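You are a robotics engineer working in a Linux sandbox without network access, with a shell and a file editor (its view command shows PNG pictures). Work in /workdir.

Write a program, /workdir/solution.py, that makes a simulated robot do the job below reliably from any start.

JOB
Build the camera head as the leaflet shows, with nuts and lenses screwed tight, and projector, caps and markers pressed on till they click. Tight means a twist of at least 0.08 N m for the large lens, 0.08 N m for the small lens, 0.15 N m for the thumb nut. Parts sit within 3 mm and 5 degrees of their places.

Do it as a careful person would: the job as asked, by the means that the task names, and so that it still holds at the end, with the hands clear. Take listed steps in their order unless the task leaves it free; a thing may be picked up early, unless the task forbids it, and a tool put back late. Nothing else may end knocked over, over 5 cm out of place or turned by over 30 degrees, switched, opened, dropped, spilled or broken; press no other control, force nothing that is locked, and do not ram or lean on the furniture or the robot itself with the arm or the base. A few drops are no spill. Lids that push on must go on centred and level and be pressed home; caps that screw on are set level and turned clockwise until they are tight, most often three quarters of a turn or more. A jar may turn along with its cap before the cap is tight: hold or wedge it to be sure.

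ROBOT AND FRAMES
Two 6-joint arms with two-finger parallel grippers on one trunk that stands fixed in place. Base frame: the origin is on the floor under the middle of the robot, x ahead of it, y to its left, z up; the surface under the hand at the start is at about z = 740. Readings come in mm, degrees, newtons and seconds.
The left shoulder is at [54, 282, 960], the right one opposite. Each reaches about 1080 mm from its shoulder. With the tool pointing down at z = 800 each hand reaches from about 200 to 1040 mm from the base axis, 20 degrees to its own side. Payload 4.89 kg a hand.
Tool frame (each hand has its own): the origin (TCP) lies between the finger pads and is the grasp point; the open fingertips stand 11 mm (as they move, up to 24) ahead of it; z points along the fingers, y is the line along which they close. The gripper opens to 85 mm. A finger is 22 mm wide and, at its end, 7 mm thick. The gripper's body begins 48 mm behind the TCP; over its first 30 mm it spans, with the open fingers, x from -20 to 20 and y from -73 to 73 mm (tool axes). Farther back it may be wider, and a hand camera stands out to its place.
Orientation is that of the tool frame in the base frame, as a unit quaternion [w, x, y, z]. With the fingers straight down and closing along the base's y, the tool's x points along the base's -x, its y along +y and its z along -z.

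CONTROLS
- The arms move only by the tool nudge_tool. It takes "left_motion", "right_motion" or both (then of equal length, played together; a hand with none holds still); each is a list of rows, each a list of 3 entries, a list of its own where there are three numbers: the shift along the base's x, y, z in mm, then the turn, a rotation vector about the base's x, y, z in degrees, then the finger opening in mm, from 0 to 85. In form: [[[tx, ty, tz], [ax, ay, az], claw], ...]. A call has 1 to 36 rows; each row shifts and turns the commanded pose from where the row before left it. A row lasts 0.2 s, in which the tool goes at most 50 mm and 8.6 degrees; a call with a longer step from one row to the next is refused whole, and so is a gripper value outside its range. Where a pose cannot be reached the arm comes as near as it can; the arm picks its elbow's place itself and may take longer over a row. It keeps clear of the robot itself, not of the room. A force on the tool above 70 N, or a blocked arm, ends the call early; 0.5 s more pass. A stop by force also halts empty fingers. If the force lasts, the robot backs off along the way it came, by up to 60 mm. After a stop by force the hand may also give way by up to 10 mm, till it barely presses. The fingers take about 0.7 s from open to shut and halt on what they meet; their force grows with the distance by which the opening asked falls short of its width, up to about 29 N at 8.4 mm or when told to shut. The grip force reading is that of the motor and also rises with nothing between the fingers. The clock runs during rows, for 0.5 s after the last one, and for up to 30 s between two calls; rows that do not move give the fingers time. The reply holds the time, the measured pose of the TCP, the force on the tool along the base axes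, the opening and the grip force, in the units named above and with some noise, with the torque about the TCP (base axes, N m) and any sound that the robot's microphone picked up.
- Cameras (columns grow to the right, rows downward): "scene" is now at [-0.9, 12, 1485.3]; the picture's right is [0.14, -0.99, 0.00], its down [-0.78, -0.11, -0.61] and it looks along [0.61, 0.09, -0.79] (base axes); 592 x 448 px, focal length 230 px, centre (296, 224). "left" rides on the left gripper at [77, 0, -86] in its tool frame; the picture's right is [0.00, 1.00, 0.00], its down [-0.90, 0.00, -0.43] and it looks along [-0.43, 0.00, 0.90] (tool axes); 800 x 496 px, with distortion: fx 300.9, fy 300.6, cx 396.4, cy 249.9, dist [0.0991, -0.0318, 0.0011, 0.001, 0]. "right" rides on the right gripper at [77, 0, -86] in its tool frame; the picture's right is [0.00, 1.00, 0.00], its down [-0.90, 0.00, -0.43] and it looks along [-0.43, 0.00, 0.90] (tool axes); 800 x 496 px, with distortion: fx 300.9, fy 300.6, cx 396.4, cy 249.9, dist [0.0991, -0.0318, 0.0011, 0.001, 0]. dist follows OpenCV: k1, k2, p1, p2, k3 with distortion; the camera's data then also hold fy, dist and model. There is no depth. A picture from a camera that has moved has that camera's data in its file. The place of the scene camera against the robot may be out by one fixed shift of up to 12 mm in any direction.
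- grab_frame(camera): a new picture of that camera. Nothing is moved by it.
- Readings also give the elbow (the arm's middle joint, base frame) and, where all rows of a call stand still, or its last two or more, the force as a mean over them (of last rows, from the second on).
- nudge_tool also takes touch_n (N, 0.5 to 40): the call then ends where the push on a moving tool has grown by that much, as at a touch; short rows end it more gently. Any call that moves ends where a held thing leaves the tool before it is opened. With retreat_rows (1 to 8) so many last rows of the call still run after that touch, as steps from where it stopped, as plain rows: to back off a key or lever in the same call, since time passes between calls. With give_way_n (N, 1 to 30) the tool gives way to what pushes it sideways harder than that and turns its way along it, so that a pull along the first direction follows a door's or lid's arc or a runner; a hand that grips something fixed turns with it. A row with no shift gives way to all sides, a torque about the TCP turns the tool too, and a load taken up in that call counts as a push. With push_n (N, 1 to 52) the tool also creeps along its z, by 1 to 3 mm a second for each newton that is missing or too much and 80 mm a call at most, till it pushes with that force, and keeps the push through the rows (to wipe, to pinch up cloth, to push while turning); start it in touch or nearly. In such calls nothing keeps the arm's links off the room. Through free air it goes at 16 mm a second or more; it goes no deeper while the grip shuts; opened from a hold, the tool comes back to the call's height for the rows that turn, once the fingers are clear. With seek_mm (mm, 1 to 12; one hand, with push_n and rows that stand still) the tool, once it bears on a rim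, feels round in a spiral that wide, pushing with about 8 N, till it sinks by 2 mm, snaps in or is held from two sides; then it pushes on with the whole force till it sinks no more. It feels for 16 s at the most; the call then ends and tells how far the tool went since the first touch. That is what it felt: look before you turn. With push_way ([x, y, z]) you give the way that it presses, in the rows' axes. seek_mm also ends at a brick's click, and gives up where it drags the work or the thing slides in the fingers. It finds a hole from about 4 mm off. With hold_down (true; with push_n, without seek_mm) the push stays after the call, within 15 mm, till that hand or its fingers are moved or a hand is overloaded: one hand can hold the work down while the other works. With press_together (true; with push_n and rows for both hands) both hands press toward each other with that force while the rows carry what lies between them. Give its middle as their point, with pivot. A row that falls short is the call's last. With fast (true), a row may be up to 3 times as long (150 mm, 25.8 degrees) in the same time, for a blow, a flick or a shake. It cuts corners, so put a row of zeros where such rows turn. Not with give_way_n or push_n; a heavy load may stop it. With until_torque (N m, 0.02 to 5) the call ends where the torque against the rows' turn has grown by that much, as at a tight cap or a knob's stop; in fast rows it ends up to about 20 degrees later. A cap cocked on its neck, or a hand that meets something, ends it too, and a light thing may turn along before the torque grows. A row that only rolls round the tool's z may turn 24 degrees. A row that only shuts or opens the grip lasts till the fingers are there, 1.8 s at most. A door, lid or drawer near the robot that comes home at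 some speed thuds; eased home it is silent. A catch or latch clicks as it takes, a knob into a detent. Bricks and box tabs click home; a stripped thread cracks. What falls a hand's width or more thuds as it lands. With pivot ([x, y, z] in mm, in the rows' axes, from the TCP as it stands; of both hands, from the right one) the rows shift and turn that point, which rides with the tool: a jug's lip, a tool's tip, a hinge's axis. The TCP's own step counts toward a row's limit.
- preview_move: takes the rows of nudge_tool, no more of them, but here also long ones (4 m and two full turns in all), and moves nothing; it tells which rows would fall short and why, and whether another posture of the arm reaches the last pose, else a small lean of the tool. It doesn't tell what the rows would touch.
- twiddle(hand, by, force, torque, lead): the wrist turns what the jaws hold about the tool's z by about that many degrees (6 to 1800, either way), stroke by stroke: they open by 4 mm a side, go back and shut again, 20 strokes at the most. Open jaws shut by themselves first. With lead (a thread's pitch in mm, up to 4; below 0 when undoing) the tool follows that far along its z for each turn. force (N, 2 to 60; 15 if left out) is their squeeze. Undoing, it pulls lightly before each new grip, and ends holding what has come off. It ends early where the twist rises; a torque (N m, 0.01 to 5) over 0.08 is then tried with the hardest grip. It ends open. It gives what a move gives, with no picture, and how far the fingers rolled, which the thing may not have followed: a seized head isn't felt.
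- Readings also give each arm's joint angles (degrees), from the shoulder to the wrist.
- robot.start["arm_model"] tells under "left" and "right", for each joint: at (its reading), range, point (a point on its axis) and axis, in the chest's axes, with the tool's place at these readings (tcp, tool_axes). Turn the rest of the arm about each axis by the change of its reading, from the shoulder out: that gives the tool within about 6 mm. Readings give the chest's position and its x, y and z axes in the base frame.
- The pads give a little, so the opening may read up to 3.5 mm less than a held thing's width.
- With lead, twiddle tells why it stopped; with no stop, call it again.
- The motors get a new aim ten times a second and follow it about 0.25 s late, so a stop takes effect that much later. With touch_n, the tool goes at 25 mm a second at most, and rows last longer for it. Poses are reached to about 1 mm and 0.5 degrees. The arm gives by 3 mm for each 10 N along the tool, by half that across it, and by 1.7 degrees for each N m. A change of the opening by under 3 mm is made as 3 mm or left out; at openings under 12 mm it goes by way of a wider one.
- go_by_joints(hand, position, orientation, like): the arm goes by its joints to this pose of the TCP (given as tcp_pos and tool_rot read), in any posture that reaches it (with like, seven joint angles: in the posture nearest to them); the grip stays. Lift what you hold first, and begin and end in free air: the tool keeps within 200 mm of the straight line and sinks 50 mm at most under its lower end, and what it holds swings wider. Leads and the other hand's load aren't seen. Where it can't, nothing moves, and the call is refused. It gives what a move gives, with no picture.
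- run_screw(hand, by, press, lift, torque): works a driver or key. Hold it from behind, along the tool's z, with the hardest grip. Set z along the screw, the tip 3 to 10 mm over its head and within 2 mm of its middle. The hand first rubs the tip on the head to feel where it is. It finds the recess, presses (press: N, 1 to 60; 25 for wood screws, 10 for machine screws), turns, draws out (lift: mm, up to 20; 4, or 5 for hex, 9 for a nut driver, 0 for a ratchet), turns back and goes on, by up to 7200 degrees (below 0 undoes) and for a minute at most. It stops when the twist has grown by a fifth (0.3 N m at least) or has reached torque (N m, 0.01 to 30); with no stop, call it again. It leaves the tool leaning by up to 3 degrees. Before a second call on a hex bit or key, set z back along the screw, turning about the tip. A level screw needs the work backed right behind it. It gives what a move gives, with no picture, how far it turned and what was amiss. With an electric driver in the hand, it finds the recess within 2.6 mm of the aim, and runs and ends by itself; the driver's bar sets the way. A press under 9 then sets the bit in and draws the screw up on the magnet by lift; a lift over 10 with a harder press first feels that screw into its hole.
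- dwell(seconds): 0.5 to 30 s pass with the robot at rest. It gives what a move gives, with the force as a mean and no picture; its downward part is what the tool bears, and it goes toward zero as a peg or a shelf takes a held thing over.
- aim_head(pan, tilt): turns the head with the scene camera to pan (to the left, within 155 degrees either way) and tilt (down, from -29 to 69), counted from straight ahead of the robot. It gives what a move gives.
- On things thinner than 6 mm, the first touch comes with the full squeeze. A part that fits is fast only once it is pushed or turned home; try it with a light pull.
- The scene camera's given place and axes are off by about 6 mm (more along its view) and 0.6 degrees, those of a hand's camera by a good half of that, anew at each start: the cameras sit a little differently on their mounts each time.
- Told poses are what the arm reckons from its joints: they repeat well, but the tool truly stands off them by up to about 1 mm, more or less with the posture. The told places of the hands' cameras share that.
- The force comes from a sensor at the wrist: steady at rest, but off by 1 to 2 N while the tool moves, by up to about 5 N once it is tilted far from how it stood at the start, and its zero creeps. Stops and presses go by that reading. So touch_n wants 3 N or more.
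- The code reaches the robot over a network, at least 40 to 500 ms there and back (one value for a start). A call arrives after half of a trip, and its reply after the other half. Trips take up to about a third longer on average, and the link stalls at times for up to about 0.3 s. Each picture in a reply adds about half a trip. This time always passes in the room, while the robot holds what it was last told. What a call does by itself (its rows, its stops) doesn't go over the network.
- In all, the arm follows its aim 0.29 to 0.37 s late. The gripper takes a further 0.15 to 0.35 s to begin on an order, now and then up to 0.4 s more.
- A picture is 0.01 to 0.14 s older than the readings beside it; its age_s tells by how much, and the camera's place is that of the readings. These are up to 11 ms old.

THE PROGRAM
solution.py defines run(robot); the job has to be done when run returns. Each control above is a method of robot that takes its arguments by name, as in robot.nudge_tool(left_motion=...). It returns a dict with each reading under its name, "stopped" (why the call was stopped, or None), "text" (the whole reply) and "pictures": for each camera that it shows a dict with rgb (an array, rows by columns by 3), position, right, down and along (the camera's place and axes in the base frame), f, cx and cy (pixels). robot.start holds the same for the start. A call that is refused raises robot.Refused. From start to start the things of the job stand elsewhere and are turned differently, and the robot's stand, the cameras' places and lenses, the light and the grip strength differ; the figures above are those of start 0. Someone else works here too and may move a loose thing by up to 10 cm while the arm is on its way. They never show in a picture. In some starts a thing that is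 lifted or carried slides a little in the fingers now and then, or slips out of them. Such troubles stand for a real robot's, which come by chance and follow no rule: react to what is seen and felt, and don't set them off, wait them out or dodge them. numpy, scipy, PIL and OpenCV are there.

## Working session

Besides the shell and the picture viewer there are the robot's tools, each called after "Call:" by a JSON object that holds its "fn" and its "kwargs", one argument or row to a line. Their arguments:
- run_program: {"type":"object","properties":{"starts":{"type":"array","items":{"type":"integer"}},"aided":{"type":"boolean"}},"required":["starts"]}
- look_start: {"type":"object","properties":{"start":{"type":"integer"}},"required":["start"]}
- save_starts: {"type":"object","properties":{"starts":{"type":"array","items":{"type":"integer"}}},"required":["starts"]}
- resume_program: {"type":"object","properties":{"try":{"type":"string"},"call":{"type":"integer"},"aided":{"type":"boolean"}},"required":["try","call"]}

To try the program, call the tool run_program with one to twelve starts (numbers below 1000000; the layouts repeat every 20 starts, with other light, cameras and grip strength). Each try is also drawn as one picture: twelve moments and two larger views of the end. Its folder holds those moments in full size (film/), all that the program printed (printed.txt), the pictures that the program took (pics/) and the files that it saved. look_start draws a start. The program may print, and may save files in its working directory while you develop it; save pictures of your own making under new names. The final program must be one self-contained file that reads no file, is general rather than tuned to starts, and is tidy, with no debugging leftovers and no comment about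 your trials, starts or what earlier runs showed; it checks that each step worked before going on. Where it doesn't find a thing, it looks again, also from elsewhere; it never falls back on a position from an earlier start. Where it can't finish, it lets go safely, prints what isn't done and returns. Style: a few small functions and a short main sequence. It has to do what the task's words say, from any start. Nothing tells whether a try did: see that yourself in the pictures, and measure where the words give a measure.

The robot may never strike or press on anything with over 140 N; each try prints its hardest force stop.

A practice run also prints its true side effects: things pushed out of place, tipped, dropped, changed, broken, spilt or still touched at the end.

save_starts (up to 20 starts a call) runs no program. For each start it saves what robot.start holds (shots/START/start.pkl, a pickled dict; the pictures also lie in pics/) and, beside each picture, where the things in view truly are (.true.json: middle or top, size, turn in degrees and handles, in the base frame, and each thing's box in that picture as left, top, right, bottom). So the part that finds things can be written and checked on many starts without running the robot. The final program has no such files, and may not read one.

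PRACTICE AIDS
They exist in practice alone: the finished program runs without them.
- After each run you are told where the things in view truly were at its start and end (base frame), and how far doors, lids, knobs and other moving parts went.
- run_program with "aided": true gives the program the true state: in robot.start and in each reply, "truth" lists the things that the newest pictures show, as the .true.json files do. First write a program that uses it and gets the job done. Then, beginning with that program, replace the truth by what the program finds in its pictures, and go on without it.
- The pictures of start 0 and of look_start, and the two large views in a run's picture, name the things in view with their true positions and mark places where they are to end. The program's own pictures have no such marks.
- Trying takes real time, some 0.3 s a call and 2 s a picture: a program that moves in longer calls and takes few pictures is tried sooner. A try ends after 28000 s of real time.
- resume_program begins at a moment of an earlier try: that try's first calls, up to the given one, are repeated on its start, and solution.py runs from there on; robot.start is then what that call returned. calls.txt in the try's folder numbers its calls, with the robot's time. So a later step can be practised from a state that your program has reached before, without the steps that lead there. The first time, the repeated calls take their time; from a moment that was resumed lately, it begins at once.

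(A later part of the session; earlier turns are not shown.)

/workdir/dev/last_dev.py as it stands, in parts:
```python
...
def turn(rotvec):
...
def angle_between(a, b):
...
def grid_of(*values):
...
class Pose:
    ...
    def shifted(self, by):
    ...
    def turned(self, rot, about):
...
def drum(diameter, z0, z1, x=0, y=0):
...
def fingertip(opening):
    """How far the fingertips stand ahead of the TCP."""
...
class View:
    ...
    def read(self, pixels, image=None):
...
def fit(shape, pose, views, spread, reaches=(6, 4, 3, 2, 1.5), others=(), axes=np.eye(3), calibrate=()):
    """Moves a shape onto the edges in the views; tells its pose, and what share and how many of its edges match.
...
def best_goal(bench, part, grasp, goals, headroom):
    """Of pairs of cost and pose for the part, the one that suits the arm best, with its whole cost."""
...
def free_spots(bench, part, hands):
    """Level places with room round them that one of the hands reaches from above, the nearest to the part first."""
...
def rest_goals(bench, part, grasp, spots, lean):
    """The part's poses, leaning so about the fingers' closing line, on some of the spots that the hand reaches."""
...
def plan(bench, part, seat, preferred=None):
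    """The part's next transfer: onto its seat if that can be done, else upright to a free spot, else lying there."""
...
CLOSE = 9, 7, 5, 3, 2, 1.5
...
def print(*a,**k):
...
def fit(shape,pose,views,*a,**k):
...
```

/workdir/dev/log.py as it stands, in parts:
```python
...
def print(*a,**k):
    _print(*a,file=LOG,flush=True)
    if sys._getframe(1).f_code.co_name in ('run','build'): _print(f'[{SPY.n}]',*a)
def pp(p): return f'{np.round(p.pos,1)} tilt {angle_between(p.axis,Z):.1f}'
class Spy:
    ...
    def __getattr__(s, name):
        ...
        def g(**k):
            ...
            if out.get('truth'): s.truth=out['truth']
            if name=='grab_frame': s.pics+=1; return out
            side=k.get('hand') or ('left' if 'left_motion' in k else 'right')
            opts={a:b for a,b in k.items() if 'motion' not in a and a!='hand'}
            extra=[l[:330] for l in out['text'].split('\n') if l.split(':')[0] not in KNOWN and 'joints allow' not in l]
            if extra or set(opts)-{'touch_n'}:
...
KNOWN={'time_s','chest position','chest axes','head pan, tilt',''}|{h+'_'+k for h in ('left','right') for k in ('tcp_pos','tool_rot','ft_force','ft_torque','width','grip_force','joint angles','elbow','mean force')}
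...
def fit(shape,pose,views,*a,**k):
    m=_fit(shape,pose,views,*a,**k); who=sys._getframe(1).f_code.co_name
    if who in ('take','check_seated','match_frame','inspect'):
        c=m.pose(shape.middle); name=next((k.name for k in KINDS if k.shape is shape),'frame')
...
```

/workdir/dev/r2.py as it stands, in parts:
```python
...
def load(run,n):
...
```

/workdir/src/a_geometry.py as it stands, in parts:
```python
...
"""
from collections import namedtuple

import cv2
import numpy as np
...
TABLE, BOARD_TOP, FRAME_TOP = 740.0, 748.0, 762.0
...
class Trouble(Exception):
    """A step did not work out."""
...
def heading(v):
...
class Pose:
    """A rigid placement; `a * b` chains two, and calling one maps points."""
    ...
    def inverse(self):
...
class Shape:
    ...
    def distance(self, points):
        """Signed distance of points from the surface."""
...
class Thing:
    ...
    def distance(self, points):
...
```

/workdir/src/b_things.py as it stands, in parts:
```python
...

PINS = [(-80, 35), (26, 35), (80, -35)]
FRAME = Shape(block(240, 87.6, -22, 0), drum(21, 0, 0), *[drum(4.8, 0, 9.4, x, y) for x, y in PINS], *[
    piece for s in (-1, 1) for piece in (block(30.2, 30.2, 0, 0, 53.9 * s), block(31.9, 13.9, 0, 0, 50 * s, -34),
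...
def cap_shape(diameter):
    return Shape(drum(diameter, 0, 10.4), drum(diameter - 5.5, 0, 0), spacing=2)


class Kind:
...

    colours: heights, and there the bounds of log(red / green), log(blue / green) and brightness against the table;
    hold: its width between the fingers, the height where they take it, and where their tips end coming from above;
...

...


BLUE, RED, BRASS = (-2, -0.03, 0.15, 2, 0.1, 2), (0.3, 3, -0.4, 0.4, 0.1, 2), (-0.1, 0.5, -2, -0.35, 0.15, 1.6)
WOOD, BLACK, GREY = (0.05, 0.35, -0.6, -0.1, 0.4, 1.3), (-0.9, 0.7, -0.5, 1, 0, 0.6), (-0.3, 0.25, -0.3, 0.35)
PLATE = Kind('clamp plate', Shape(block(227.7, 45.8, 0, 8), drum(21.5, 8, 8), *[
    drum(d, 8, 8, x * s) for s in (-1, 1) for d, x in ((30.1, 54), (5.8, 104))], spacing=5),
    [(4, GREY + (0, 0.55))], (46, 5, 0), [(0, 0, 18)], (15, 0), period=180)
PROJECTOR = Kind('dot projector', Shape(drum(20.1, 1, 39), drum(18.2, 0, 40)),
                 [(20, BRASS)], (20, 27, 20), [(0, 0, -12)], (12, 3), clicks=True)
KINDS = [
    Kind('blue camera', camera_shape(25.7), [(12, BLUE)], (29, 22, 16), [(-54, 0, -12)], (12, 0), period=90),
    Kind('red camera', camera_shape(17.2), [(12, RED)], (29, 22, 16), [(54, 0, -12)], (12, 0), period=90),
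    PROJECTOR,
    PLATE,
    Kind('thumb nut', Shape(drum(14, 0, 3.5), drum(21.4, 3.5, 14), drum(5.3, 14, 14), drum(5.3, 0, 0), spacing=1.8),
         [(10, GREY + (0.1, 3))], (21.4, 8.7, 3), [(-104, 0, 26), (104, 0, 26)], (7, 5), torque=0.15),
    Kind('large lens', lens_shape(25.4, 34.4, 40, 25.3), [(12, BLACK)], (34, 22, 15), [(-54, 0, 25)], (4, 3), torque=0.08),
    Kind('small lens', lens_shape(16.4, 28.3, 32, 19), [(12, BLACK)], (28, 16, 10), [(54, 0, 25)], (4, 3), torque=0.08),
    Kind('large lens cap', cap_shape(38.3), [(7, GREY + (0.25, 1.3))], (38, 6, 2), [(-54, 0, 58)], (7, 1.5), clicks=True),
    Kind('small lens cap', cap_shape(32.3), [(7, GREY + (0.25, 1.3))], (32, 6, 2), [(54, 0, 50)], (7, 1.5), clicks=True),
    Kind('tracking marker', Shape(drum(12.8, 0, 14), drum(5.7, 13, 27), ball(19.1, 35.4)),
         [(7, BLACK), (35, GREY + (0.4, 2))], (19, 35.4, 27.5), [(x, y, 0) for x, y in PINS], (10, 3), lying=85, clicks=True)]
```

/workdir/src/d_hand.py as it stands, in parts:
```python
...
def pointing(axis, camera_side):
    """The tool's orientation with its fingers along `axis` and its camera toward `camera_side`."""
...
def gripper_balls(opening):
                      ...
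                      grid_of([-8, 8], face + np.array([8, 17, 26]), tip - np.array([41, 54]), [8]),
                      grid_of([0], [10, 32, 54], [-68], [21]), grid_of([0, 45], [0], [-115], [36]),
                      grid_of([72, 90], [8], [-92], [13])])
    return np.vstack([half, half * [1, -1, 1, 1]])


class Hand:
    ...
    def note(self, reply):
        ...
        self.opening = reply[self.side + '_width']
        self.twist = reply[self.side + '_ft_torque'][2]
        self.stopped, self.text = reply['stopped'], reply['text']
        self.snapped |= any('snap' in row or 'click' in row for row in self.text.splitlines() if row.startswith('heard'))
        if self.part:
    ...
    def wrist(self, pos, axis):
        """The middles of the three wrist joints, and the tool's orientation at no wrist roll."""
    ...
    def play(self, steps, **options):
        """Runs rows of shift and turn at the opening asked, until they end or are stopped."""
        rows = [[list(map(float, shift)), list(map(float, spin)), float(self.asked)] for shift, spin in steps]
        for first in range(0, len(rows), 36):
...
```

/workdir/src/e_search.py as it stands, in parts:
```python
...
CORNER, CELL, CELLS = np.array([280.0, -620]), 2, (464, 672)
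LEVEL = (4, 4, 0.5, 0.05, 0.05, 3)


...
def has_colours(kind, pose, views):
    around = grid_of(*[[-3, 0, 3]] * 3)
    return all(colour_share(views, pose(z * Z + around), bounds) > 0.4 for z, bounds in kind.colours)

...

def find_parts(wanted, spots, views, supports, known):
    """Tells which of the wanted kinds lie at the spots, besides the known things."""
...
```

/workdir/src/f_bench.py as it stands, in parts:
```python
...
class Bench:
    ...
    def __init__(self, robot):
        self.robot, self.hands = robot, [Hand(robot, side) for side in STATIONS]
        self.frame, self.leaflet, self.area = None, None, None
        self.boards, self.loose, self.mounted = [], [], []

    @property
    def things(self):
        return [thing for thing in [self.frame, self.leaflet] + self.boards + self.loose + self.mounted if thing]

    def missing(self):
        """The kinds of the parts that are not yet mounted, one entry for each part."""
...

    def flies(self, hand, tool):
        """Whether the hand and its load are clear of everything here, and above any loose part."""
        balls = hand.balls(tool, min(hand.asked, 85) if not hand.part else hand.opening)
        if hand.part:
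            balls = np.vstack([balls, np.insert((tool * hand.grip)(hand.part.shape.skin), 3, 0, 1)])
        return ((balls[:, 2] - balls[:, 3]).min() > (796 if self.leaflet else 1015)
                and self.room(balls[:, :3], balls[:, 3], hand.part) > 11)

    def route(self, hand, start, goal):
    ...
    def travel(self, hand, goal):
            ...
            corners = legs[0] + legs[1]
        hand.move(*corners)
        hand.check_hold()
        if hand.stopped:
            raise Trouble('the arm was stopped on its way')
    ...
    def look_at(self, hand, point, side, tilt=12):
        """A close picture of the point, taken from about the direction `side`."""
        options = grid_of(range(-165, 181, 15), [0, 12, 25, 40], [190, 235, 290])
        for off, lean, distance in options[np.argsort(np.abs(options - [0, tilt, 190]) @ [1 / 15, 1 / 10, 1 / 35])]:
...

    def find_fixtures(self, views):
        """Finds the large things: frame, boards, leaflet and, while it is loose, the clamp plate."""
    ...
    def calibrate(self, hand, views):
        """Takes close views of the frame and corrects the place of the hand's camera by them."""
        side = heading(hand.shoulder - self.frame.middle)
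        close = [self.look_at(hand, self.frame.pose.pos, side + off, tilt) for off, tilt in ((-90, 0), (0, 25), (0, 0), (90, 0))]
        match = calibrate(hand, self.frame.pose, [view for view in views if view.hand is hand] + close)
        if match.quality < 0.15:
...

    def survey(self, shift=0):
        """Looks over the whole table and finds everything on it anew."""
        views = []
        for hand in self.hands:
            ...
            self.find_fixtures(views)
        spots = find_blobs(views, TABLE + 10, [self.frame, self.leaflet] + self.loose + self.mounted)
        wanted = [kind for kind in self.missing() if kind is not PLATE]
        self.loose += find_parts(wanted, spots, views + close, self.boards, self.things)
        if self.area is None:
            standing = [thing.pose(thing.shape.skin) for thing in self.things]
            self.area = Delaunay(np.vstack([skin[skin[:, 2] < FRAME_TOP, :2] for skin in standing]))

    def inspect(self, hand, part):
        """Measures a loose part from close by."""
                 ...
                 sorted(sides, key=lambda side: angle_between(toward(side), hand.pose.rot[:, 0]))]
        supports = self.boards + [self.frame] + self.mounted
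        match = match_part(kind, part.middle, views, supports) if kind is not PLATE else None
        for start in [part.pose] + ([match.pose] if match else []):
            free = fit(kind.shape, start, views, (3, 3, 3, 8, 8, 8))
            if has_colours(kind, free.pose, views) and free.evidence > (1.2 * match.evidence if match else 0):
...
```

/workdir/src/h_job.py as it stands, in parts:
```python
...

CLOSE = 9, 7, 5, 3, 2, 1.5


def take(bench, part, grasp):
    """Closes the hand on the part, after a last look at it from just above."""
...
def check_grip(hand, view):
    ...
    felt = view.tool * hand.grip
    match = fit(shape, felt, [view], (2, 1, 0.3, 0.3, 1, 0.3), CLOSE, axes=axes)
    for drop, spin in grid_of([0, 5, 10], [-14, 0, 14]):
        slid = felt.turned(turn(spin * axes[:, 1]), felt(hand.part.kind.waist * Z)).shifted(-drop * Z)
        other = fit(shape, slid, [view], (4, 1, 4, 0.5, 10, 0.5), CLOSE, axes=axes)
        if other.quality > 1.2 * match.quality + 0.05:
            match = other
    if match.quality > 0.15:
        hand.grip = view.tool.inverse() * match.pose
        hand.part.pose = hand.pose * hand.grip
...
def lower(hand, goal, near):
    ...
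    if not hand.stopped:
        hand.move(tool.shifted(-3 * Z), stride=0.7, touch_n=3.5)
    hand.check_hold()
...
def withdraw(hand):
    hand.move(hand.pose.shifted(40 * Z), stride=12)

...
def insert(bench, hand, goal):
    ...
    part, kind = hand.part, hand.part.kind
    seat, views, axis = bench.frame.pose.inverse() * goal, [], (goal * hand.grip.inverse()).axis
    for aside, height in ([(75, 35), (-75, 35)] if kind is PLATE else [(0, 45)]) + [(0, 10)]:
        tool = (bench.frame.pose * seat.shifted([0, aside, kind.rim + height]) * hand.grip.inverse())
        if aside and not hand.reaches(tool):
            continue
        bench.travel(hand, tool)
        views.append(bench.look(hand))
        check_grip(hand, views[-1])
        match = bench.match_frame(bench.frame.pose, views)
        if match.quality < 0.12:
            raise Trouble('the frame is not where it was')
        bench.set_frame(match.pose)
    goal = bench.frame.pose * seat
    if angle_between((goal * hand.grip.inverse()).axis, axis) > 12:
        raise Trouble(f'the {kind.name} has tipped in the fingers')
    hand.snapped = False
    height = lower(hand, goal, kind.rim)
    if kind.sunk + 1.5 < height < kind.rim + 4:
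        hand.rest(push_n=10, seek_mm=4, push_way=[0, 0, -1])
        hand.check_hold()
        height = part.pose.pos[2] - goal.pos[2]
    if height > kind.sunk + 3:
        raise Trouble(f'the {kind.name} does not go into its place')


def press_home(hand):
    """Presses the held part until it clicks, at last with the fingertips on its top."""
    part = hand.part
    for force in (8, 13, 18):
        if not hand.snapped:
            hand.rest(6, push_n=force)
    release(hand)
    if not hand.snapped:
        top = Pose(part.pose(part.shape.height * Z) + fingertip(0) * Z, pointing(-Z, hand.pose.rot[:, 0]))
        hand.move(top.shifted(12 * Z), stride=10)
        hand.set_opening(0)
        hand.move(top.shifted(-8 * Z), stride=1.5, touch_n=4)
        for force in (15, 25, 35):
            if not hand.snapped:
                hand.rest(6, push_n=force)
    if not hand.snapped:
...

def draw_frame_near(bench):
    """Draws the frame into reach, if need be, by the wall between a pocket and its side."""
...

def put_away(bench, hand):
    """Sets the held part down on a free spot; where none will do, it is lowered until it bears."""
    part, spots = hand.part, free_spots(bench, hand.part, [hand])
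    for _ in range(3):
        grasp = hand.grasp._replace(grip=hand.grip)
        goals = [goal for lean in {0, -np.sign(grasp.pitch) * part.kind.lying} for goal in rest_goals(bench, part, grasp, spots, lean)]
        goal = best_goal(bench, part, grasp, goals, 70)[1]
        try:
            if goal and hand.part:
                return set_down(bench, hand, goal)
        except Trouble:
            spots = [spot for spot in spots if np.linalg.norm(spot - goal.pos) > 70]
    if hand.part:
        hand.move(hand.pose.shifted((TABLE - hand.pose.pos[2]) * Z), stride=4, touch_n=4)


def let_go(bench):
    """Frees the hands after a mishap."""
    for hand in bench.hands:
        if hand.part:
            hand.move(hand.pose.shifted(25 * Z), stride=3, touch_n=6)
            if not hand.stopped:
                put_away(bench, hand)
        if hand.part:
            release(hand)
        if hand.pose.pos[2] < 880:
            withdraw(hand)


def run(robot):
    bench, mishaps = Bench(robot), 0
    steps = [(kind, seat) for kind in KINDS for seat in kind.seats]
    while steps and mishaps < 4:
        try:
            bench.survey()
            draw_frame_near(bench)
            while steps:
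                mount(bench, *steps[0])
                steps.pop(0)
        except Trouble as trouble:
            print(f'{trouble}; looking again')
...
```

View /workdir/view/a.png

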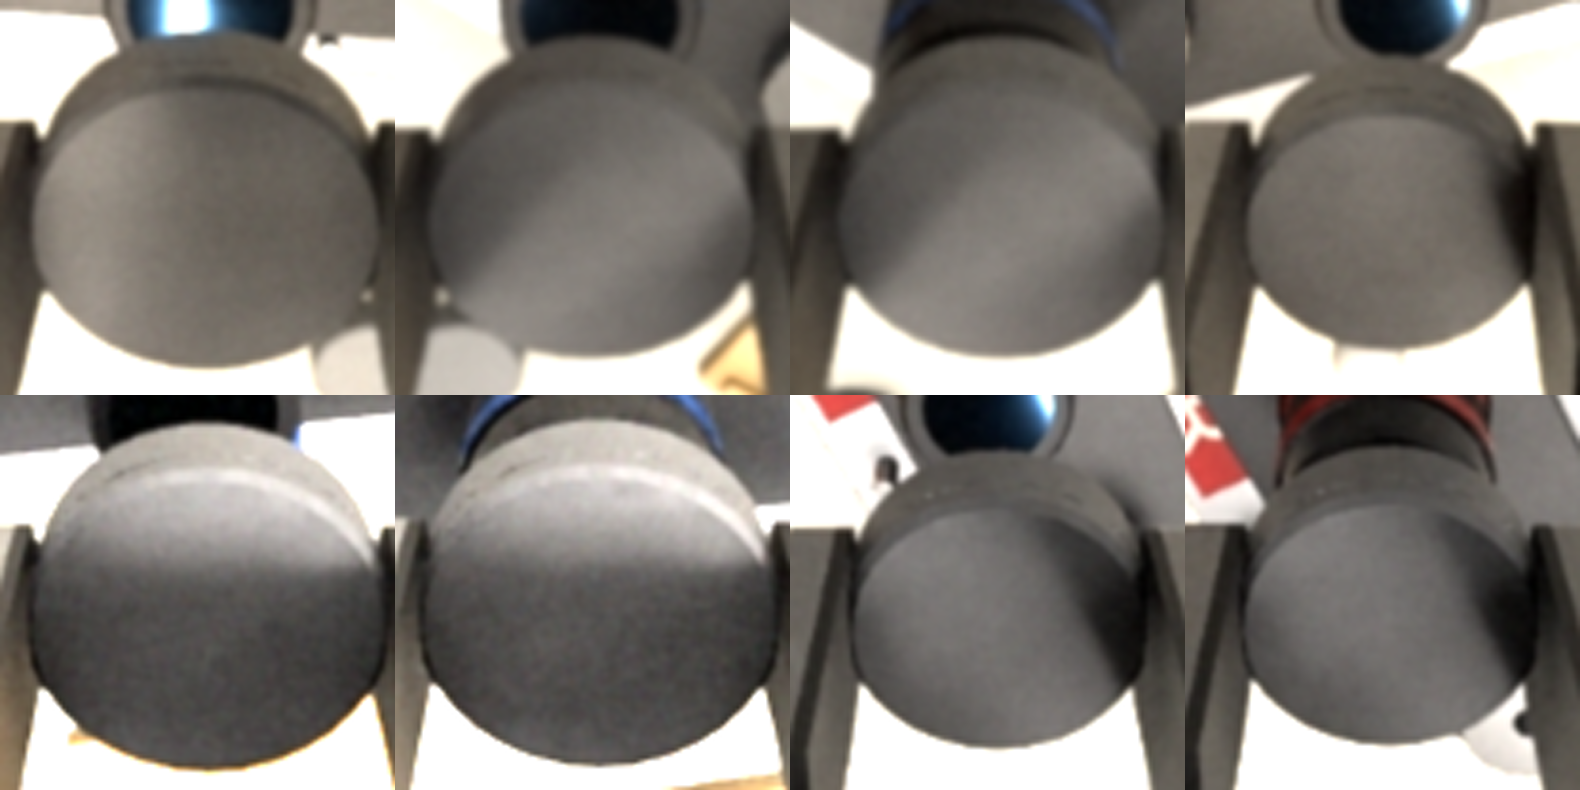

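```bash
cd /workdir; python3 - <<'E'
def sub(f,a,b,n=1):
    s=open(f).read(); assert s.count(a)>=1,(f,a); open(f,'w').write(s.replace(a,b))
sub('src/b_things.py',"drum(diameter, 0, 10.4), drum(diameter - 5.5, 0, 0)","drum(diameter, 0, 10.5), drum(diameter - 4.2, 0, 0)")
sub('src/b_things.py',"cap_shape(38.3)","cap_shape(37)")
sub('src/b_things.py',"cap_shape(32.3)","cap_shape(31)")
sub('src/d_hand.py',"""grid_of([0], [10, 32, 54], [-68], [21]), grid_of([0, 45], [0], [-115], [36]),
                      grid_of([72, 90], [8], [-92], [13])])""","""grid_of([0], [10, 32, 54], [-68], [21]), grid_of([0], [0], [-122, -165], [43]),
                      grid_of([-42, 50, 72, 88], [9], [-93, -110], [18])])""")
E
cd dev; cat > r7.py <<'E'
from r2 import *
import collections
R=collections.defaultdict(list)
for f in sorted(glob.glob('/workdir/runs/019_*/grip*.pkl'))[::2]:
    run,n=f.split('/')[-2],int(f[-7:-4]); v,k,grip,d=load(run,n); felt=v.tool*grip; sh=k.shape; axes=v.tool.rot
    t=min((t for t in d['truth'] if t['name']==k.name),key=lambda t:np.linalg.norm(felt(k.shape.middle)-t['centre']),default=None)
    if not(t and t['tilt']<3 and abs(felt(k.shape.middle)[2]-t['centre'][2])<1.5 and angle_between(felt.axis,Z)<3): continue
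    true=fit(sh,felt,[v],(2,1,.3,.3,1,.3),CLOSE,axes=axes).pose
    for dz,sp in ((0,0),(3,0),(7,0),(2,8)):
        felt=true.turned(turn(sp*axes[:,1]),true(k.waist*Z)).shifted(dz*Z)
        m=fit(sh,felt,[v],(2,1,.3,.3,1,.3),CLOSE,axes=axes)
        o=max((fit(sh,felt.turned(turn(spin*axes[:,1]),felt(k.waist*Z)).shifted(-drop*Z),[v],(4,1,4,.5,10,.5),CLOSE,axes=axes) for drop,spin in grid_of([0,5,10],[-14,0,14])),key=lambda m:m.quality)
        e=lambda p:(np.linalg.norm((p.pos-true.pos)[:2]),angle_between(p.axis,true.axis))
        R[k.name,dz,sp].append(f'{m.quality*100:.0f}/{o.quality*100:.0f}({e(m.pose)[0]:.0f}|{e(o.pose)[0]:.0f},{e(o.pose)[1]:.0f})')
for k,v in R.items(): print(k,' '.join(v[:6]))
E
python3 r7.py
```

```text
('blue camera', 0, 0) 41/47(0|0,1) 40/49(0|1,1) 32/37(0|1,1) 37/40(0|1,0)
('blue camera', 3, 0) 27/47(1|0,0) 22/49(1|1,1) 23/37(2|1,1) 28/40(1|1,0)
('blue camera', 7, 0) 14/47(3|0,0) 3/49(1|1,1) 3/37(1|1,1) 20/40(3|1,0)
('blue camera', 2, 8) 21/47(6|0,1) 24/49(5|1,1) 16/37(5|1,1) 20/40(6|1,0)
('red camera', 0, 0) 42/51(0|1,0) 58/59(0|0,0) 42/46(0|1,1) 41/46(0|1,0)
('red camera', 3, 0) 20/51(3|1,0) 26/59(1|0,0) 17/46(2|1,0) 28/46(2|1,0)
('red camera', 7, 0) 5/52(1|1,0) 15/59(3|0,0) 4/46(1|1,0) 10/46(1|1,0)
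('red camera', 2, 8) 21/51(6|1,0) 21/59(6|0,0) 18/46(6|1,1) 19/47(6|1,1)
('dot projector', 0, 0) 45/46(0|0,0) 46/52(0|1,0) 30/34(0|7,11) 28/34(0|2,4) 35/36(0|1,3) 32/33(0|1,0)
('dot projector', 3, 0) 28/45(2|0,0) 29/52(1|1,0) 29/34(1|6,11) 20/33(2|1,4) 32/37(3|1,2) 20/33(2|1,1)
('dot projector', 7, 0) 19/45(3|0,0) 18/51(3|0,0) 26/33(2|6,11) 5/33(1|2,4) 6/38(1|4,1) 22/34(3|1,1)
('dot projector', 2, 8) 27/45(6|0,0) 31/51(6|1,0) 23/32(4|3,3) 20/33(6|2,4) 24/36(5|0,3) 26/33(6|0,0)
('clamp plate', 0, 0) 57/58(0|0,0) 62/63(0|0,0) 45/46(0|0,0) 59/59(0|0,0) 64/64(0|0,0)
('clamp plate', 3, 0) 42/58(0|0,0) 28/63(2|0,0) 25/47(2|0,0) 41/58(1|0,0) 37/64(2|0,0)
('clamp plate', 7, 0) 21/57(1|0,0) 10/63(2|0,0) 9/47(2|0,0) 16/58(1|0,0) 9/64(2|0,0)
('clamp plate', 2, 8) 8/58(0|0,0) 14/64(2|0,0) 22/46(3|0,0) 22/59(3|0,0) 21/64(2|0,0)
('thumb nut', 0, 0) 40/44(0|2,0) 37/45(0|1,2) 32/37(0|1,2) 37/39(0|1,1) 31/35(0|1,1) 48/50(0|0,1)
('thumb nut', 3, 0) 26/44(2|2,0) 28/45(2|1,2) 22/37(2|1,2) 30/39(2|1,2) 18/36(2|2,1) 34/50(1|1,1)
('thumb nut', 7, 0) 23/44(3|2,0) 3/46(2|1,2) 12/36(2|0,2) 17/39(2|2,2) 13/35(3|1,0) 17/50(2|1,1)
('thumb nut', 2, 8) 29/44(2|2,1) 29/46(2|1,3) 19/36(2|1,2) 26/39(2|1,1) 22/35(2|1,2) 33/50(2|1,1)
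('large lens', 0, 0) 49/48(0|0,1) 34/33(0|1,4) 34/34(0|1,0) 24/31(0|1,16)
('large lens', 3, 0) 29/48(1|0,1) 22/33(1|1,4) 21/35(1|1,0) 17/30(1|1,16)
('large lens', 7, 0) 28/50(3|0,0) 24/33(3|1,4) 8/36(2|1,0) 18/28(3|1,0)
('large lens', 2, 8) 16/48(4|0,1) 21/33(6|1,4) 15/35(3|1,0) 15/28(3|1,0)
('small lens', 0, 0) 38/38(0|1,0) 38/39(0|0,0) 26/26(0|1,0) 34/35(0|1,0)
('small lens', 3, 0) 28/38(1|1,0) 21/39(1|0,0) 21/26(1|1,0) 25/35(1|1,0)
('small lens', 7, 0) 18/38(3|1,0) 11/39(2|0,0) 25/26(4|1,0) 28/35(3|1,0)
('small lens', 2, 8) 19/38(4|1,0) 21/38(4|0,0) 19/26(5|1,0) 15/36(3|1,0)
('large lens cap', 0, 0) 31/42(0|2,1) 28/34(0|1,2) 37/48(0|1,1) 28/22(0|7,31) 37/42(0|1,0) 38/43(0|1,4)
('large lens cap', 3, 0) 29/43(2|2,1) 18/37(2|1,0) 43/48(2|1,1) 43/22(2|1,1) 18/42(2|1,0) 32/43(2|1,24)
('large lens cap', 7, 0) 15/43(3|2,1) 14/33(4|0,2) 22/48(3|1,1) 13/25(1|3,8) 11/42(4|2,0) 21/44(3|1,23)
('large lens cap', 2, 8) 21/43(2|2,1) 18/34(2|1,2) 32/49(2|1,1) 11/27(1|2,6) 17/42(2|1,0) 17/43(2|1,1)
('small lens cap', 0, 0) 34/38(0|1,26) 33/32(0|1,2)
('small lens cap', 3, 0) 33/38(2|1,26) 21/33(2|0,2)
('small lens cap', 7, 0) 17/38(4|1,26) 9/32(4|1,1)
('small lens cap', 2, 8) 31/38(3|1,1) 20/32(2|0,2)
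('tracking marker', 0, 0) 44/53(0|2,1) 33/40(0|2,2) 50/54(0|1,1) 35/36(0|0,0) 46/51(0|2,0)
('tracking marker', 3, 0) 26/53(1|1,0) 18/40(2|3,4) 34/55(1|2,1) 31/36(2|0,0) 28/50(1|2,1)
('tracking marker', 7, 0) 18/53(3|1,0) 2/40(1|3,4) 20/53(3|1,1) 17/36(3|0,0) 14/50(3|1,0)
('tracking marker', 2, 8) 22/53(6|1,0) 18/40(7|2,3) 21/54(6|2,1) 23/36(6|0,0) 18/50(6|2,0)
```

```bash
cd /workdir; python3 - <<'E'
def sub(f,a,b,n=1):
    s=open(f).read(); assert s.count(a)>=1,(f,a); open(f,'w').write(s.replace(a,b))
B,E_,F,H='src/b_things.py','src/e_search.py','src/f_bench.py','src/h_job.py'
# colours at points
sub(B,"colours: heights, and there the bounds","colours: points, and there the bounds")
sub(B,"[(4, GREY + (0, 0.55))]","[(25 * X + 4 * Z, GREY + (0, 0.55))]")
for a in ('(20, BRASS)','(12, BLUE)','(12, RED)','(10, GREY','(12, BLACK)','(7, GREY','(7, BLACK)','(35, GREY'):
    sub(B,a,a.replace(',',' * Z,',1))
sub(E_,"pose(z * Z + around), bounds) > 0.4 for z, bounds","pose(point + around), bounds) > 0.4 for point, bounds")
sub(E_,"def find_parts(wanted, spots, views, supports, known):","def find_parts(wanted, spots, views, supports, known, least=0.15):")
sub(E_,"match.quality > 0.15:\n                    matches","match.quality > least:\n                    matches")
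sub(F,"""        return ((balls[:, 2] - balls[:, 3]).min() > (796 if self.leaflet else 1015)
                and self.room(balls[:, :3], balls[:, 3], hand.part) > 11)
""","""        return (balls[:, 2] - balls[:, 3]).min() > self.skyline() and self.room(balls[:, :3], balls[:, 3], hand.part) > 11
""")
sub(F,"""    def flies(self, hand, tool):
        \"\"\"Whether the hand and its load are clear of everything here, and above any loose part.\"\"\"
        balls = hand.balls(tool, min(hand.asked, 85) if not hand.part else hand.opening)
""","""    def skyline(self):
        \"\"\"The height above which nothing is in the way even if it has been moved, the leaflet apart once it is found.\"\"\"
        return max([799] + [part.pose.pos[2] + part.shape.height + 4 for part in self.mounted]) if self.leaflet else 1015

    def flies(self, hand, tool):
        \"\"\"Whether the hand and its load are over the skyline here and clear of everything.\"\"\"
        balls = hand.balls(tool, hand.opening if hand.part else hand.asked)
""")
sub(F,"""        hand.move(*corners)
        hand.check_hold()
""","""        low = not self.flies(hand, goal)
        hand.move(*corners[:-1] if low else corners)
        if low and not hand.stopped:
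            hand.move(goal, stride=5, touch_n=8)
        hand.check_hold()
""")
sub(F,"[190, 235, 290]","[190, 205, 235, 290]")
sub(F,"""        side = heading(hand.shoulder - self.frame.middle)
        close = [self.look_at(hand, self.frame.pose.pos, side + off, tilt) for off, tilt in ((-90, 0), (0, 25), (0, 0), (90, 0))]
""","""        close = self.look_round(hand, self.frame.pose.pos)
""")
sub(F,"""    def find_fixtures(self, views):""","""    def look_round(self, hand, point):
        side = heading(hand.shoulder - point)
        return [self.look_at(hand, point, side + off, tilt) for off, tilt in ((-90, 0), (0, 25), (0, 0), (90, 0))]

    def find_fixtures(self, views):""")
sub(F,"""    def survey(self, shift=0):
        \"\"\"Looks over the whole table and finds everything on it anew.\"\"\"
""","""    def match_seated(self, kind, seat, views):
        \"\"\"The pose of a part of this kind that stands in its seat, home or not; None if the views show none.\"\"\"
        home = self.frame.pose * Pose(seat)
        match = fit(kind.shape, home.shifted(kind.sunk / 2 * Z), views, (1, 1, 4, 3, 3, 1), CLOSE, [self.frame] + self.mounted)
        if match.quality > 0.24 and has_colours(kind, match.pose, views):
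            return match.pose

    def search_frame(self, kind, seat, near):
        \"\"\"Looks from close by for a part that was lost near this place, on the frame or beside it.\"\"\"
        point = near * [1, 1, 0] + FRAME_TOP * Z
        views = self.look_round(min(self.hands, key=lambda hand: np.linalg.norm(hand.shoulder - point)), point)
        pose = self.match_seated(kind, seat, views)
        spots = point + grid_of(*[[-45, -15, 15, 45]] * 2, [0])
        return [Thing(kind.shape, pose, kind)] if pose else find_parts([kind], spots, views, self.supports, self.things, 0.28)

    def survey(self, shift=0, lost=None):
        \"\"\"Looks over the whole table and finds everything anew. `lost`: kind, seat and last place of a missed part.\"\"\"
""")
sub(F,"""        spots = find_blobs(views, TABLE + 10, [self.frame, self.leaflet] + self.loose + self.mounted)
        wanted = [kind for kind in self.missing() if kind is not PLATE]
""","""        wanted = [kind for kind in self.missing() if kind is not PLATE]
        if lost and lost[0] in wanted and self.frame.distance(lost[2] * [1, 1, 0] + FRAME_TOP * Z) < 60:
            for part in self.search_frame(*lost):
                self.loose.append(part)
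                wanted.remove(part.kind)
        spots = find_blobs(views, TABLE + 10, [self.frame, self.leaflet] + self.loose + self.mounted)
""")
sub(F,"""    def missing(self):""","""    @property
    def supports(self):
        return self.boards + [self.frame] + self.mounted

    def missing(self):""")
sub(F,"""        supports = self.boards + [self.frame] + self.mounted
        match = match_part(kind, part.middle, views, supports) if""","""        match = match_part(kind, part.middle, views, self.supports) if""")
sub(F,"free = fit(kind.shape, start, views, (3, 3, 3, 8, 8, 8))","free = fit(kind.shape, start, views, (3, 3, 3, 8, 8, 8), others=[self.frame] + self.mounted)")
sub(F,"        self.frame, self.leaflet, self.area = None, None, None\n","        self.frame = self.leaflet = self.area = self.handled = None\n")
sub(E_,"LEVEL = (4, 4, 0.5, 0.05, 0.05, 3)\n","LEVEL, CLOSE = (4, 4, 0.5, 0.05, 0.05, 3), (9, 7, 5, 3, 2, 1.5)\n")
sub(H,"CLOSE = 9, 7, 5, 3, 2, 1.5\n\n\n","")
sub(H,"""    match = fit(shape, felt, [view], (2, 1, 0.3, 0.3, 1, 0.3), CLOSE, axes=axes)
    for drop""","""    match = fit(shape, felt, [view], (2, 1, 0.3, 0.3, 1, 0.3), CLOSE, axes=axes)
    bar = 1.25 * match.quality + 0.06
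    for drop""")
sub(H,"""        if other.quality > 1.2 * match.quality + 0.05:
            match = other
""","""        merit = other.quality * (1 - angle_between(other.pose.axis, felt.axis) / 80)
        if merit > bar:
            match, bar = other, merit
""")
sub(H,"tool.shifted(-3 * Z), stride=0.7","tool.shifted(-5 * Z), stride=0.7")
sub(H,"hand.pose.shifted(40 * Z), stride=12","hand.pose.shifted(50 * Z), stride=12")
s=open(H).read()
a=s.index("    seat, views, axis = bench.frame"); b=s.index("def draw_frame_near")
s=s[:a]+'''    seat, views, axis = bench.frame.pose.inverse() * goal, [], (goal * hand.grip.inverse()).axis
    high = max(kind.rim + 35, bench.skyline() + 6 - goal.pos[2])
    for aside, height in ([(75, high), (-75, high)] if kind is PLATE else [(0, high)]) + [(0, kind.rim + 10)]:
        tool = bench.frame.pose * seat.shifted([0, aside, height]) * hand.grip.inverse()
        if aside and not hand.reaches(tool):
            continue
        bench.travel(hand, tool)
        views.append(bench.look(hand))
        check_grip(hand, views[-1])
        match = bench.match_frame(bench.frame.pose, views)
        if match.quality < 0.15:
            raise Trouble('the frame is not where it was')
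        bench.set_frame(match.pose)
    goal = bench.frame.pose * seat
    if angle_between((goal * hand.grip.inverse()).axis, axis) > 15:
        raise Trouble(f'the {kind.name} has tipped in the fingers')
    hand.snapped = False
    height = lower(hand, goal, kind.rim)
    if kind.sunk + 1.5 < height < kind.rim + 4:
        hand.rest(push_n=10, seek_mm=4, push_way=[0, 0, -1])
        hand.check_hold()
        height = part.pose.pos[2] - goal.pos[2]
    if not -3.5 < height < kind.sunk + 3:
        raise Trouble(f'the {kind.name} does not go into its place')


def press_home(hand):
    """Presses the held part, at last with the fingertips on its top; tells whether it clicked."""
    part = hand.part
    for force in (8, 13, 18):
        if not hand.snapped:
            hand.rest(6, push_n=force)
    release(hand)
    if not hand.snapped:
        top = Pose(part.pose(part.shape.height * Z) + fingertip(0) * Z, pointing(-Z, hand.pose.rot[:, 0]))
        hand.move(top.shifted(12 * Z), stride=10)
        hand.set_opening(0)
        hand.move(top.shifted(-8 * Z), stride=1.5, touch_n=4)
        for force in (15, 25, 35):
            if not hand.snapped:
                hand.rest(6, push_n=force)
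    return hand.snapped


def tighten(hand, torque):
    """Turns the part on with a firm grip while pressing the work onto the table; tells whether it got tight."""
    hand.asked = hand.width + 11
    hand.move(Pose(hand.pose.pos, hand.wrist(hand.pose.pos, -Z)[1]))
    hand.set_opening(0)
    hand.rest(3, push_n=10)
    hand.play([(0 * Z, -2 * Z)] * 25, push_n=10, until_torque=torque)
    tight = 'torque' in (hand.stopped or '')
    release(hand)
    return tight


def screw_home(hand):
    """Spins the held part down its thread and tightens it; tells whether it got tight at the thread's end."""
    part, kind, rolled = hand.part, hand.part.kind, 0
    thread = 360 * kind.sunk / PITCH
    release(hand)
    hand.move(Pose(part.pose.pos * [1, 1, 0] + hand.pose.pos * Z, pointing(-Z, hand.pose.rot[:, 0])))
    while rolled < thread + 700 and hand.opening > kind.width:
        reply = hand.robot.twiddle(hand=hand.side, by=720, force=15, torque=1.3 * kind.torque, lead=PITCH)
        hand.note(reply)
        rolled += max(float(reply['fingers rolled']), 100)
        if hand.stopped and tighten(hand, 1.4 * kind.torque):
            return rolled > 0.6 * thread
    hand.set_opening(kind.width + 11)
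    return False


def fetch(bench, kind, seat):
    """Takes a loose part so that it can go onto its seat, by way of free spots where it must be turned or handed on."""
    parts = [part for part in bench.loose if part.kind is kind]
    if not parts:
        raise Trouble(f'no {kind.name} was found')
    part = bench.handled = min(parts, key=lambda part: np.linalg.norm(part.middle - bench.frame.pose(seat)))
    for _ in range(7):
        hand = plan(bench, part, seat).grasp.hand
        bench.inspect(hand, part)
        transfer = plan(bench, part, seat, hand)
        if transfer.grasp.hand is hand:
            take(bench, part, transfer.grasp)
            if transfer.seated:
                return hand, transfer.goal
            set_down(bench, hand, transfer.goal)
    raise Trouble(f'the {kind.name} could not be taken upright')


def mount(bench, kind, seat):
    """Does one step of the leaflet; tells whether it was felt to be complete, and not just seen to be."""
    hand, goal = fetch(bench, kind, seat)
    part, placing = hand.part, bench.frame.pose.inverse() * goal
    insert(bench, hand, goal)
    fastened = press_home(hand) if kind.clicks else screw_home(hand) if kind.torque else release(hand)
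    withdraw(hand)
    part.pose = bench.frame.pose * placing
    if not fastened:
        hand.asked = 85
        pose = bench.match_seated(kind, seat, [bench.look_at(hand, part.middle, heading(hand.pose.rot[:, 0]) + off) for off in (0, 70)])
        if not pose or abs(pose.pos[2] - part.pose.pos[2]) > 2.5:
            raise Trouble(f'the {kind.name} is not in its place')
    bench.loose.remove(part)
    bench.mounted.append(part)
    return fastened or not (kind.clicks or kind.torque)


'''+s[b:]
a=s.index("def put_away")
s=s[:a]+'''def put_away(bench, hand):
    """Sets the held part down on a free spot, upright or lying flat if the grasp allows it."""
    part, spots = hand.part, free_spots(bench, hand.part, [hand])
    grasp = hand.grasp._replace(grip=hand.grip)
    leans = {0, -np.sign(grasp.pitch) * part.kind.lying}
    goal = best_goal(bench, part, grasp, [goal for lean in leans for goal in rest_goals(bench, part, grasp, spots, lean)], 70)[1]
    if goal:
        set_down(bench, hand, goal)
    elif spots:
        bench.travel(hand, hand.pose.shifted(spots[0] + 60 * Z - part.middle))


def let_go(bench):
    """Frees the hands after a mishap. A held part is put away or, failing that, lowered until it bears."""
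    for hand in bench.hands:
        if hand.part:
            hand.move(hand.pose.shifted(25 * Z), stride=3, touch_n=6)
            with suppress(Trouble):
                hand.check_hold()
                put_away(bench, hand)
        if hand.part:
            hand.move(hand.pose.shifted((TABLE - hand.pose.pos[2]) * Z), stride=4, touch_n=4)
            release(hand)
        if hand.pose.pos[2] < 880:
            withdraw(hand)


def persist(bench, kind, seat):
    """Tries a step, each time after a new search of the table, until it is done; tells what is amiss, if anything."""
    bench.handled = None
    for count, shift in enumerate((0, 0, 30, -30, 60, -60, 0)):
        try:
            if count or not bench.area:
                bench.survey(shift, bench.handled and (kind, seat, bench.handled.middle))
                draw_frame_near(bench)
            return 'done' if mount(bench, kind, seat) else 'in place, but not known to be fast'
        except (Trouble, bench.robot.Refused) as trouble:
            print(f'{trouble}; looking again')
            let_go(bench)


def run(robot):
    bench, steps = Bench(robot), [(kind, seat) for kind in KINDS for seat in kind.seats]
    for kind, seat in steps:
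        outcome = persist(bench, kind, seat)
        if not outcome:
            break
        if outcome != 'done':
            print(f'{kind.name}: {outcome}')
    for hand in bench.hands:
        with suppress(Trouble):
            bench.travel(hand, hand.home)
    left = ', '.join(kind.name for kind in bench.missing())
    print(f'not done: {left}' if left else 'all parts are mounted')
'''
open(H,'w').write(s)
sub('src/a_geometry.py',"from collections import namedtuple\n","from collections import namedtuple\nfrom contextlib import suppress\n")
sub(B,"PINS = [(-80, 35), (26, 35), (80, -35)]\n","PINS, PITCH = [(-80, 35), (26, 35), (80, -35)], 0.8\n")
sub('src/d_hand.py',"""        rows = [[list(map(float, shift))""","""        self.stopped = None
        rows = [[list(map(float, shift))""")
sub('src/d_hand.py',"        self.twist = reply[self.side + '_ft_torque'][2]\n        self.stopped, self.text = reply['stopped'], reply['text']\n","        self.stopped = reply['stopped']\n")
sub('src/d_hand.py',"for row in self.text.splitlines()","for row in reply['text'].splitlines()")
L='dev/log.py'
sub(L,"('run','build')","('run','persist')")
sub(L,"'check_seated','match_frame'","'match_seated','match_frame'")
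sub(L,"if who in ('take',","if who in ('take',")
sub(L,"extra=[l[:330]","extra=[l.replace('; the commanded pose is now the measured one','').replace('it sank and bears again, or is held from two sides','sank')[:330]")
sub(L,"            if name=='grab_frame': s.pics+=1; return out\n","            if name=='grab_frame': s.pics+=1; return out\n            if name=='twiddle' and not s.loud: s.loud=True; print({a:b for a,b in out.items() if a not in KNOWN|{'text','truth','pictures'}})\n")
E
grep -n "fingers rolled" -r runs/015_start0/printed.txt | head -3; grep -n "hand.text\|\.twist" src/*.py; sed -n '/def travel/,/def look(/p' src/f_bench.py
```

```text
6:      fingers rolled: 745.0
17:      fingers rolled: 1.0
46:      fingers rolled: 360.0
    def travel(self, hand, goal):
        """Takes the hand over everything in its way to the goal, once the other hand has made room."""
        for other in self.hands:
            if other is not hand and goal is not hand.home and np.linalg.norm(other.pose.pos - other.home.pos) > 20:
                self.travel(other, other.home)
        corners = self.route(hand, hand.pose, goal)
        if not corners:
            via = downward([600, 300 * hand.sign, 1060])
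            legs = self.route(hand, hand.pose, via), self.route(hand, via, goal)
            if not all(legs):
                raise Trouble('there is no clear way for the arm')
            corners = legs[0] + legs[1]
        low = not self.flies(hand, goal)
        hand.move(*corners[:-1] if low else corners)
        if low and not hand.stopped:
            hand.move(goal, stride=5, touch_n=8)
        hand.check_hold()
        if hand.stopped:
            raise Trouble('the arm was stopped on its way')

    def look(self, hand):
```

```bash
cd /workdir; cat > solution.py <<'E'
def run(robot):
    r=robot.twiddle(hand='right', by=30, force=15, torque=0.2, lead=0.8)
    print({k:v for k,v in r.items() if not k.startswith(('left','right','text','truth','pictures','chest'))})
E
```

```text
(no output)
```

Call:
{"fn": "run_program", "kwargs": {
  "starts": [0],
  "aided": true
}}

```text
start 0: the program ran to its end; ended at 3 s after 1 calls; force stops 0; side effects: none; picture: runs/021_start0/film.png
truly, at the start (base frame, mm): camera head frame middle [624.0, 75.0, 767.0], turned -89.0 degrees; blue camera middle [534.0, 290.0, 768.0], turned 25.0 degrees; red camera middle [725.0, 39.0, 760.0], turned 8.0 degrees; clamp plate middle [658.0, -230.0, 761.0], turned -90.0 degrees; large lens middle [782.0, 378.0, 760.0], turned 97.0 degrees; large lens cap middle [643.0, 489.0, 745.0], turned 121.0 degrees; small lens middle [459.0, 108.0, 756.0], turned 133.0 degrees; small lens cap middle [761.0, 181.0, 745.0], turned -139.0 degrees; dot projector middle [708.0, 357.0, 758.0], turned -170.0 degrees; thumb nut middle [801.0, -114.0, 747.0], turned 70.0 degrees; thumb nut middle [362.0, 52.0, 747.0], turned -23.0 degrees; tracking marker middle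 [523.0, 59.0, 748.0], turned 53.0 degrees; tracking marker middle [740.0, -17.0, 748.0], turned 120.0 degrees; tracking marker middle [524.0, 6.0, 748.0], turned 47.0 degrees; parts board middle [630.0, 335.0, 746.0], turned -90.0 degrees; parts board middle [596.0, -231.0, 748.0], turned -90.0 degrees
truly, at the end (base frame, mm): camera head frame middle [624.0, 75.0, 767.0], turned -89.0 degrees; blue camera middle [534.0, 290.0, 768.0], turned 25.0 degrees; red camera middle [725.0, 39.0, 760.0], turned 8.0 degrees; clamp plate middle [658.0, -230.0, 761.0], turned -90.0 degrees; large lens middle [782.0, 378.0, 760.0], turned 97.0 degrees; large lens cap middle [643.0, 489.0, 745.0], turned 121.0 degrees; small lens middle [459.0, 108.0, 756.0], turned 133.0 degrees; small lens cap middle [761.0, 181.0, 745.0], turned -139.0 degrees; dot projector middle [708.0, 357.0, 758.0], turned -170.0 degrees; thumb nut middle [801.0, -114.0, 747.0], turned 70.0 degrees; thumb nut middle [362.0, 52.0, 747.0], turned -23.0 degrees; tracking marker middle [523.0, 59.0, 748.0], turned 53.0 degrees; tracking marker middle [740.0, -17.0, 748.0], turned 120.0 degrees; tracking marker middle [524.0, 6.0, 748.0], turned 47.0 degrees; parts board middle [630.0, 335.0, 746.0], turned -90.0 degrees; parts board middle [596.0, -231.0, 748.0], turned -90.0 degrees
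{'stopped': 'the jaws are shut, and hold nothing', 'time_s': 3.1, 'head pan, tilt': [8.0, 52.1], 'fingers rolled': 0.0, 'strokes': 0}
```

```bash
cd /workdir; python3 - <<'E'
def sub(f,a,b,n=1):
    s=open(f).read(); assert s.count(a)>=1,(f,a); open(f,'w').write(s.replace(a,b))
sub('src/h_job.py',"if hand.stopped and tighten(","if hand.stopped and hand.opening > kind.width and tighten(")
sub('dev/log.py',"            if name=='twiddle' and not s.loud: s.loud=True; print({a:b for a,b in out.items() if a not in KNOWN|{'text','truth','pictures'}})\n","")
E
cat src/*.py dev/log.py > solution.py; python3 -m pyflakes solution.py 2>/dev/null | head; python3 -c "import ast;ast.parse(open('solution.py').read())"; cd dev; timeout 500 python3 q1.py 2>&1 | tail -25 | cut -c1-250; cd ..; (nohup sh -c 'while true; do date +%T; free -m | sed -n 2p; uptime; sleep 120; done' > /tmp/mem.txt 2>&1 &)
```

```text
(no output)
```

```bash
cd /workdir/dev; cat q1.py | head -50
```

```text
from lib import *
import re
def layouts():
    L={}
    for l in open('/workdir/layouts.txt'):
        if l.startswith('---'): cur=L.setdefault(int(l.split()[1]),[])
        else:
            m=re.match(r'\s+(.*?)\s+(\[.*?\]) (\[.*?\]) yaw (\S+) tilt (\S+)',l)
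            if m: cur.append(dict(name=m[1],centre=np.array(eval(m[2])),size=eval(m[3]),yaw=float(m[4]),tilt=float(m[5])))
    return L
class FR:
    def __init__(s,n): s.start=pickle.load(open(f'/workdir/shots/{n}/start.pkl','rb'))
def leaflet_of(n):
    for f in glob.glob(f'/workdir/shots/{n}/pics/*.true.json'):
        for t in json.load(open(f))['things']:
            if 'leaflet' in t['name']: return t
def bench_of(n,T,rng):
    b=Bench(FR(n))
    for t in T:
        c=t['centre']; R=turn(t['yaw']*Z)
        if 'frame' in t['name']: b.frame=Thing(FRAME,Pose([c[0],c[1],762],R))
        elif 'board' in t['name']: b.boards.append(Thing(BOARDS[t['size'][0]<220],Pose([c[0],c[1],748],R)))
        else:
            k=[k for k in KINDS if k.name==t['name']]
            if not k: continue
            k=k[0]
            if t['tilt']>45: R=turn(rng.uniform(0,360)*Z)@turn(t['tilt']*Y)
            p=Thing(k.shape,Pose(c-R@k.shape.middle,R),k)
            if not any(np.linalg.norm(p.middle-o.middle)<8 for o in b.loose): b.loose.append(p)
    for p in b.loose:
        if p.kind is not PLATE: p.pose=p.shape.resting(p.pose.rot,p.middle*[1,1,0]+level_under(p.middle,b.boards)*Z)
    FIX=pickle.load(open('fix.pkl','rb'))
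    if n in FIX: b.leaflet=Thing(LEAFLET,Pose(*FIX[n][1][4]))
    else:
        P=np.vstack([t.pose(t.shape.skin) for t in b.things]); x=max(b.frame.pose.pos[0]+200,P[np.abs(P[:,1]-50)<230,0].max()+15)
        b.leaflet=Thing(LEAFLET,Pose([x,50,740],turn(-90*Z))*Pose([0,0,0],LEAFLET_LEAN))
    st=[thing.pose(thing.shape.skin) for thing in b.things]; b.area=Delaunay(np.vstack([s[s[:,2]<FRAME_TOP,:2] for s in st]))
    return b
if __name__=='__main__':
  L=layouts()
  for n in [int(a) for a in sys.argv[1:]]:
    rng=np.random.default_rng(n); b=bench_of(n,L[n],rng); t0=time.time(); out=[]
    worst=max(min(h.stretch(downward(b.frame.pose(s)+(k.tips+64)*Z)) for h in b.hands) for k in KINDS for s in k.seats)
    for kind in KINDS:
        for seat in kind.seats:
            parts=[p for p in b.loose if p.kind is kind]
            if not parts: out.append(kind.name+' ABSENT'); continue
            part=min(parts,key=lambda p:np.linalg.norm(p.middle-b.frame.pose(seat))); seq=[]
            try:
                for _ in range(5):
```

```bash
cd /workdir/dev; sed -n 50,80p q1.py; (python3 q1.py 0 1 2 3 4 5 6 7 8 9 > /tmp/qa.txt 2>&1 &); python3 q1.py 10 11 12 13 14 15 16 17 18 19 > /tmp/qb.txt 2>&1; sleep 10; cat /tmp/qa.txt /tmp/qb.txt | cut -c1-330
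```

```text
                for _ in range(5):
                    t=plan(b,part,seat); seq.append(f"{t.grasp.hand.side[0]}{t.grasp.pitch}:{t.cost:.1f}"); part.pose=t.goal
                    if t.seated: break
            except Trouble as e: seq.append('FAIL'); print('   ',n,kind.name,part.middle.round(),round(heading(part.pose.axis)),round(part.tilt),[(t.kind.name if t.kind else 'fix',round(float(t.distance(part.pose(part.shape.skin)).min()))) for t in b.things if t is not part and t.distance(part.pose(part.shape.skin)).min()<40]); part.pose=b.frame.pose*Pose(seat)
            b.loose.remove(part); b.mounted.append(part); out.append(''.join(w[:2] for w in kind.name.split())+' '+'>'.join(seq))
    print(n,f'w{worst:.0f} {time.time()-t0:.0f}s',' | '.join(o for o in out if 'FAIL' in o or 'ABS' in o or o.count('>')>1 or 'clpl' in o),flush=True)
0 w607 21s clpl r20:0.8 | trma r-90:1.1>r-45:3.4>r0:0.0 | trma r-90:1.2>l-45:3.1>r0:0.5
    1 small lens cap [654. 251. 745.] 0 0 [('fix', 0)]
1 w772 27s clpl r0:0.8 | smleca FAIL | trma r-90:1.6>r-45:3.8>r0:1.4 | trma r-90:1.2>r-45:3.4>r0:0.5
2 w641 18s clpl r0:0.8
3 w731 14s clpl r20:2.0
4 w696 16s clpl r0:0.8
5 w701 16s clpl r0:0.9
6 w751 17s clpl r0:1.1
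7 w699 20s clpl r0:0.9
8 w613 26s clpl r0:0.7
9 w741 16s clpl r0:0.7
10 w676 21s clpl r0:0.9
    11 tracking marker [715.  69. 748.] 10 87 [('fix', 1), ('red camera', 31), ('clamp plate', 35)]
11 w722 19s clpl l0:3.0 | trma FAIL
12 w670 21s clpl r0:0.8
13 w612 15s dopr l-90:1.4>l45:3.6>l0:0.0 | clpl r0:0.7
14 w732 15s dopr l-90:2.5>l-45:3.6>l0:0.1 | clpl r20:1.2 | trma l-90:3.2>l-45:3.5>l0:1.2
15 w671 18s clpl r20:0.9
16 w784 25s clpl r0:0.9 | thumb nut ABSENT
17 w800 12s dopr l120:3.1>l-45:3.5>l0:0.4 | clpl r20:3.0
    18 red camera [989. 309. 760.] 0 0 [('large lens', 29)]
    18 thumb nut [ 753. -311.  755.] 0 0 [('fix', 0)]
    18 small lens [698.  97. 756.] 0 0 [('fix', 36)]
    18 small lens cap [764. 282. 753.] 0 0 [('fix', 0)]
    18 tracking marker [ 570. -426.  748.] -102 85 []
18 w856 37s reca FAIL | clpl r20:1.5 | thnu FAIL | smle FAIL | smleca FAIL | trma r-90:2.6>r45:3.4>r0:1.8 | trma r-90:2.0>r45:3.2>l0:1.3 | trma FAIL
19 w575 24s clpl r0:0.7 | trma r-90:1.7>r45:3.4>l0:0.0
```

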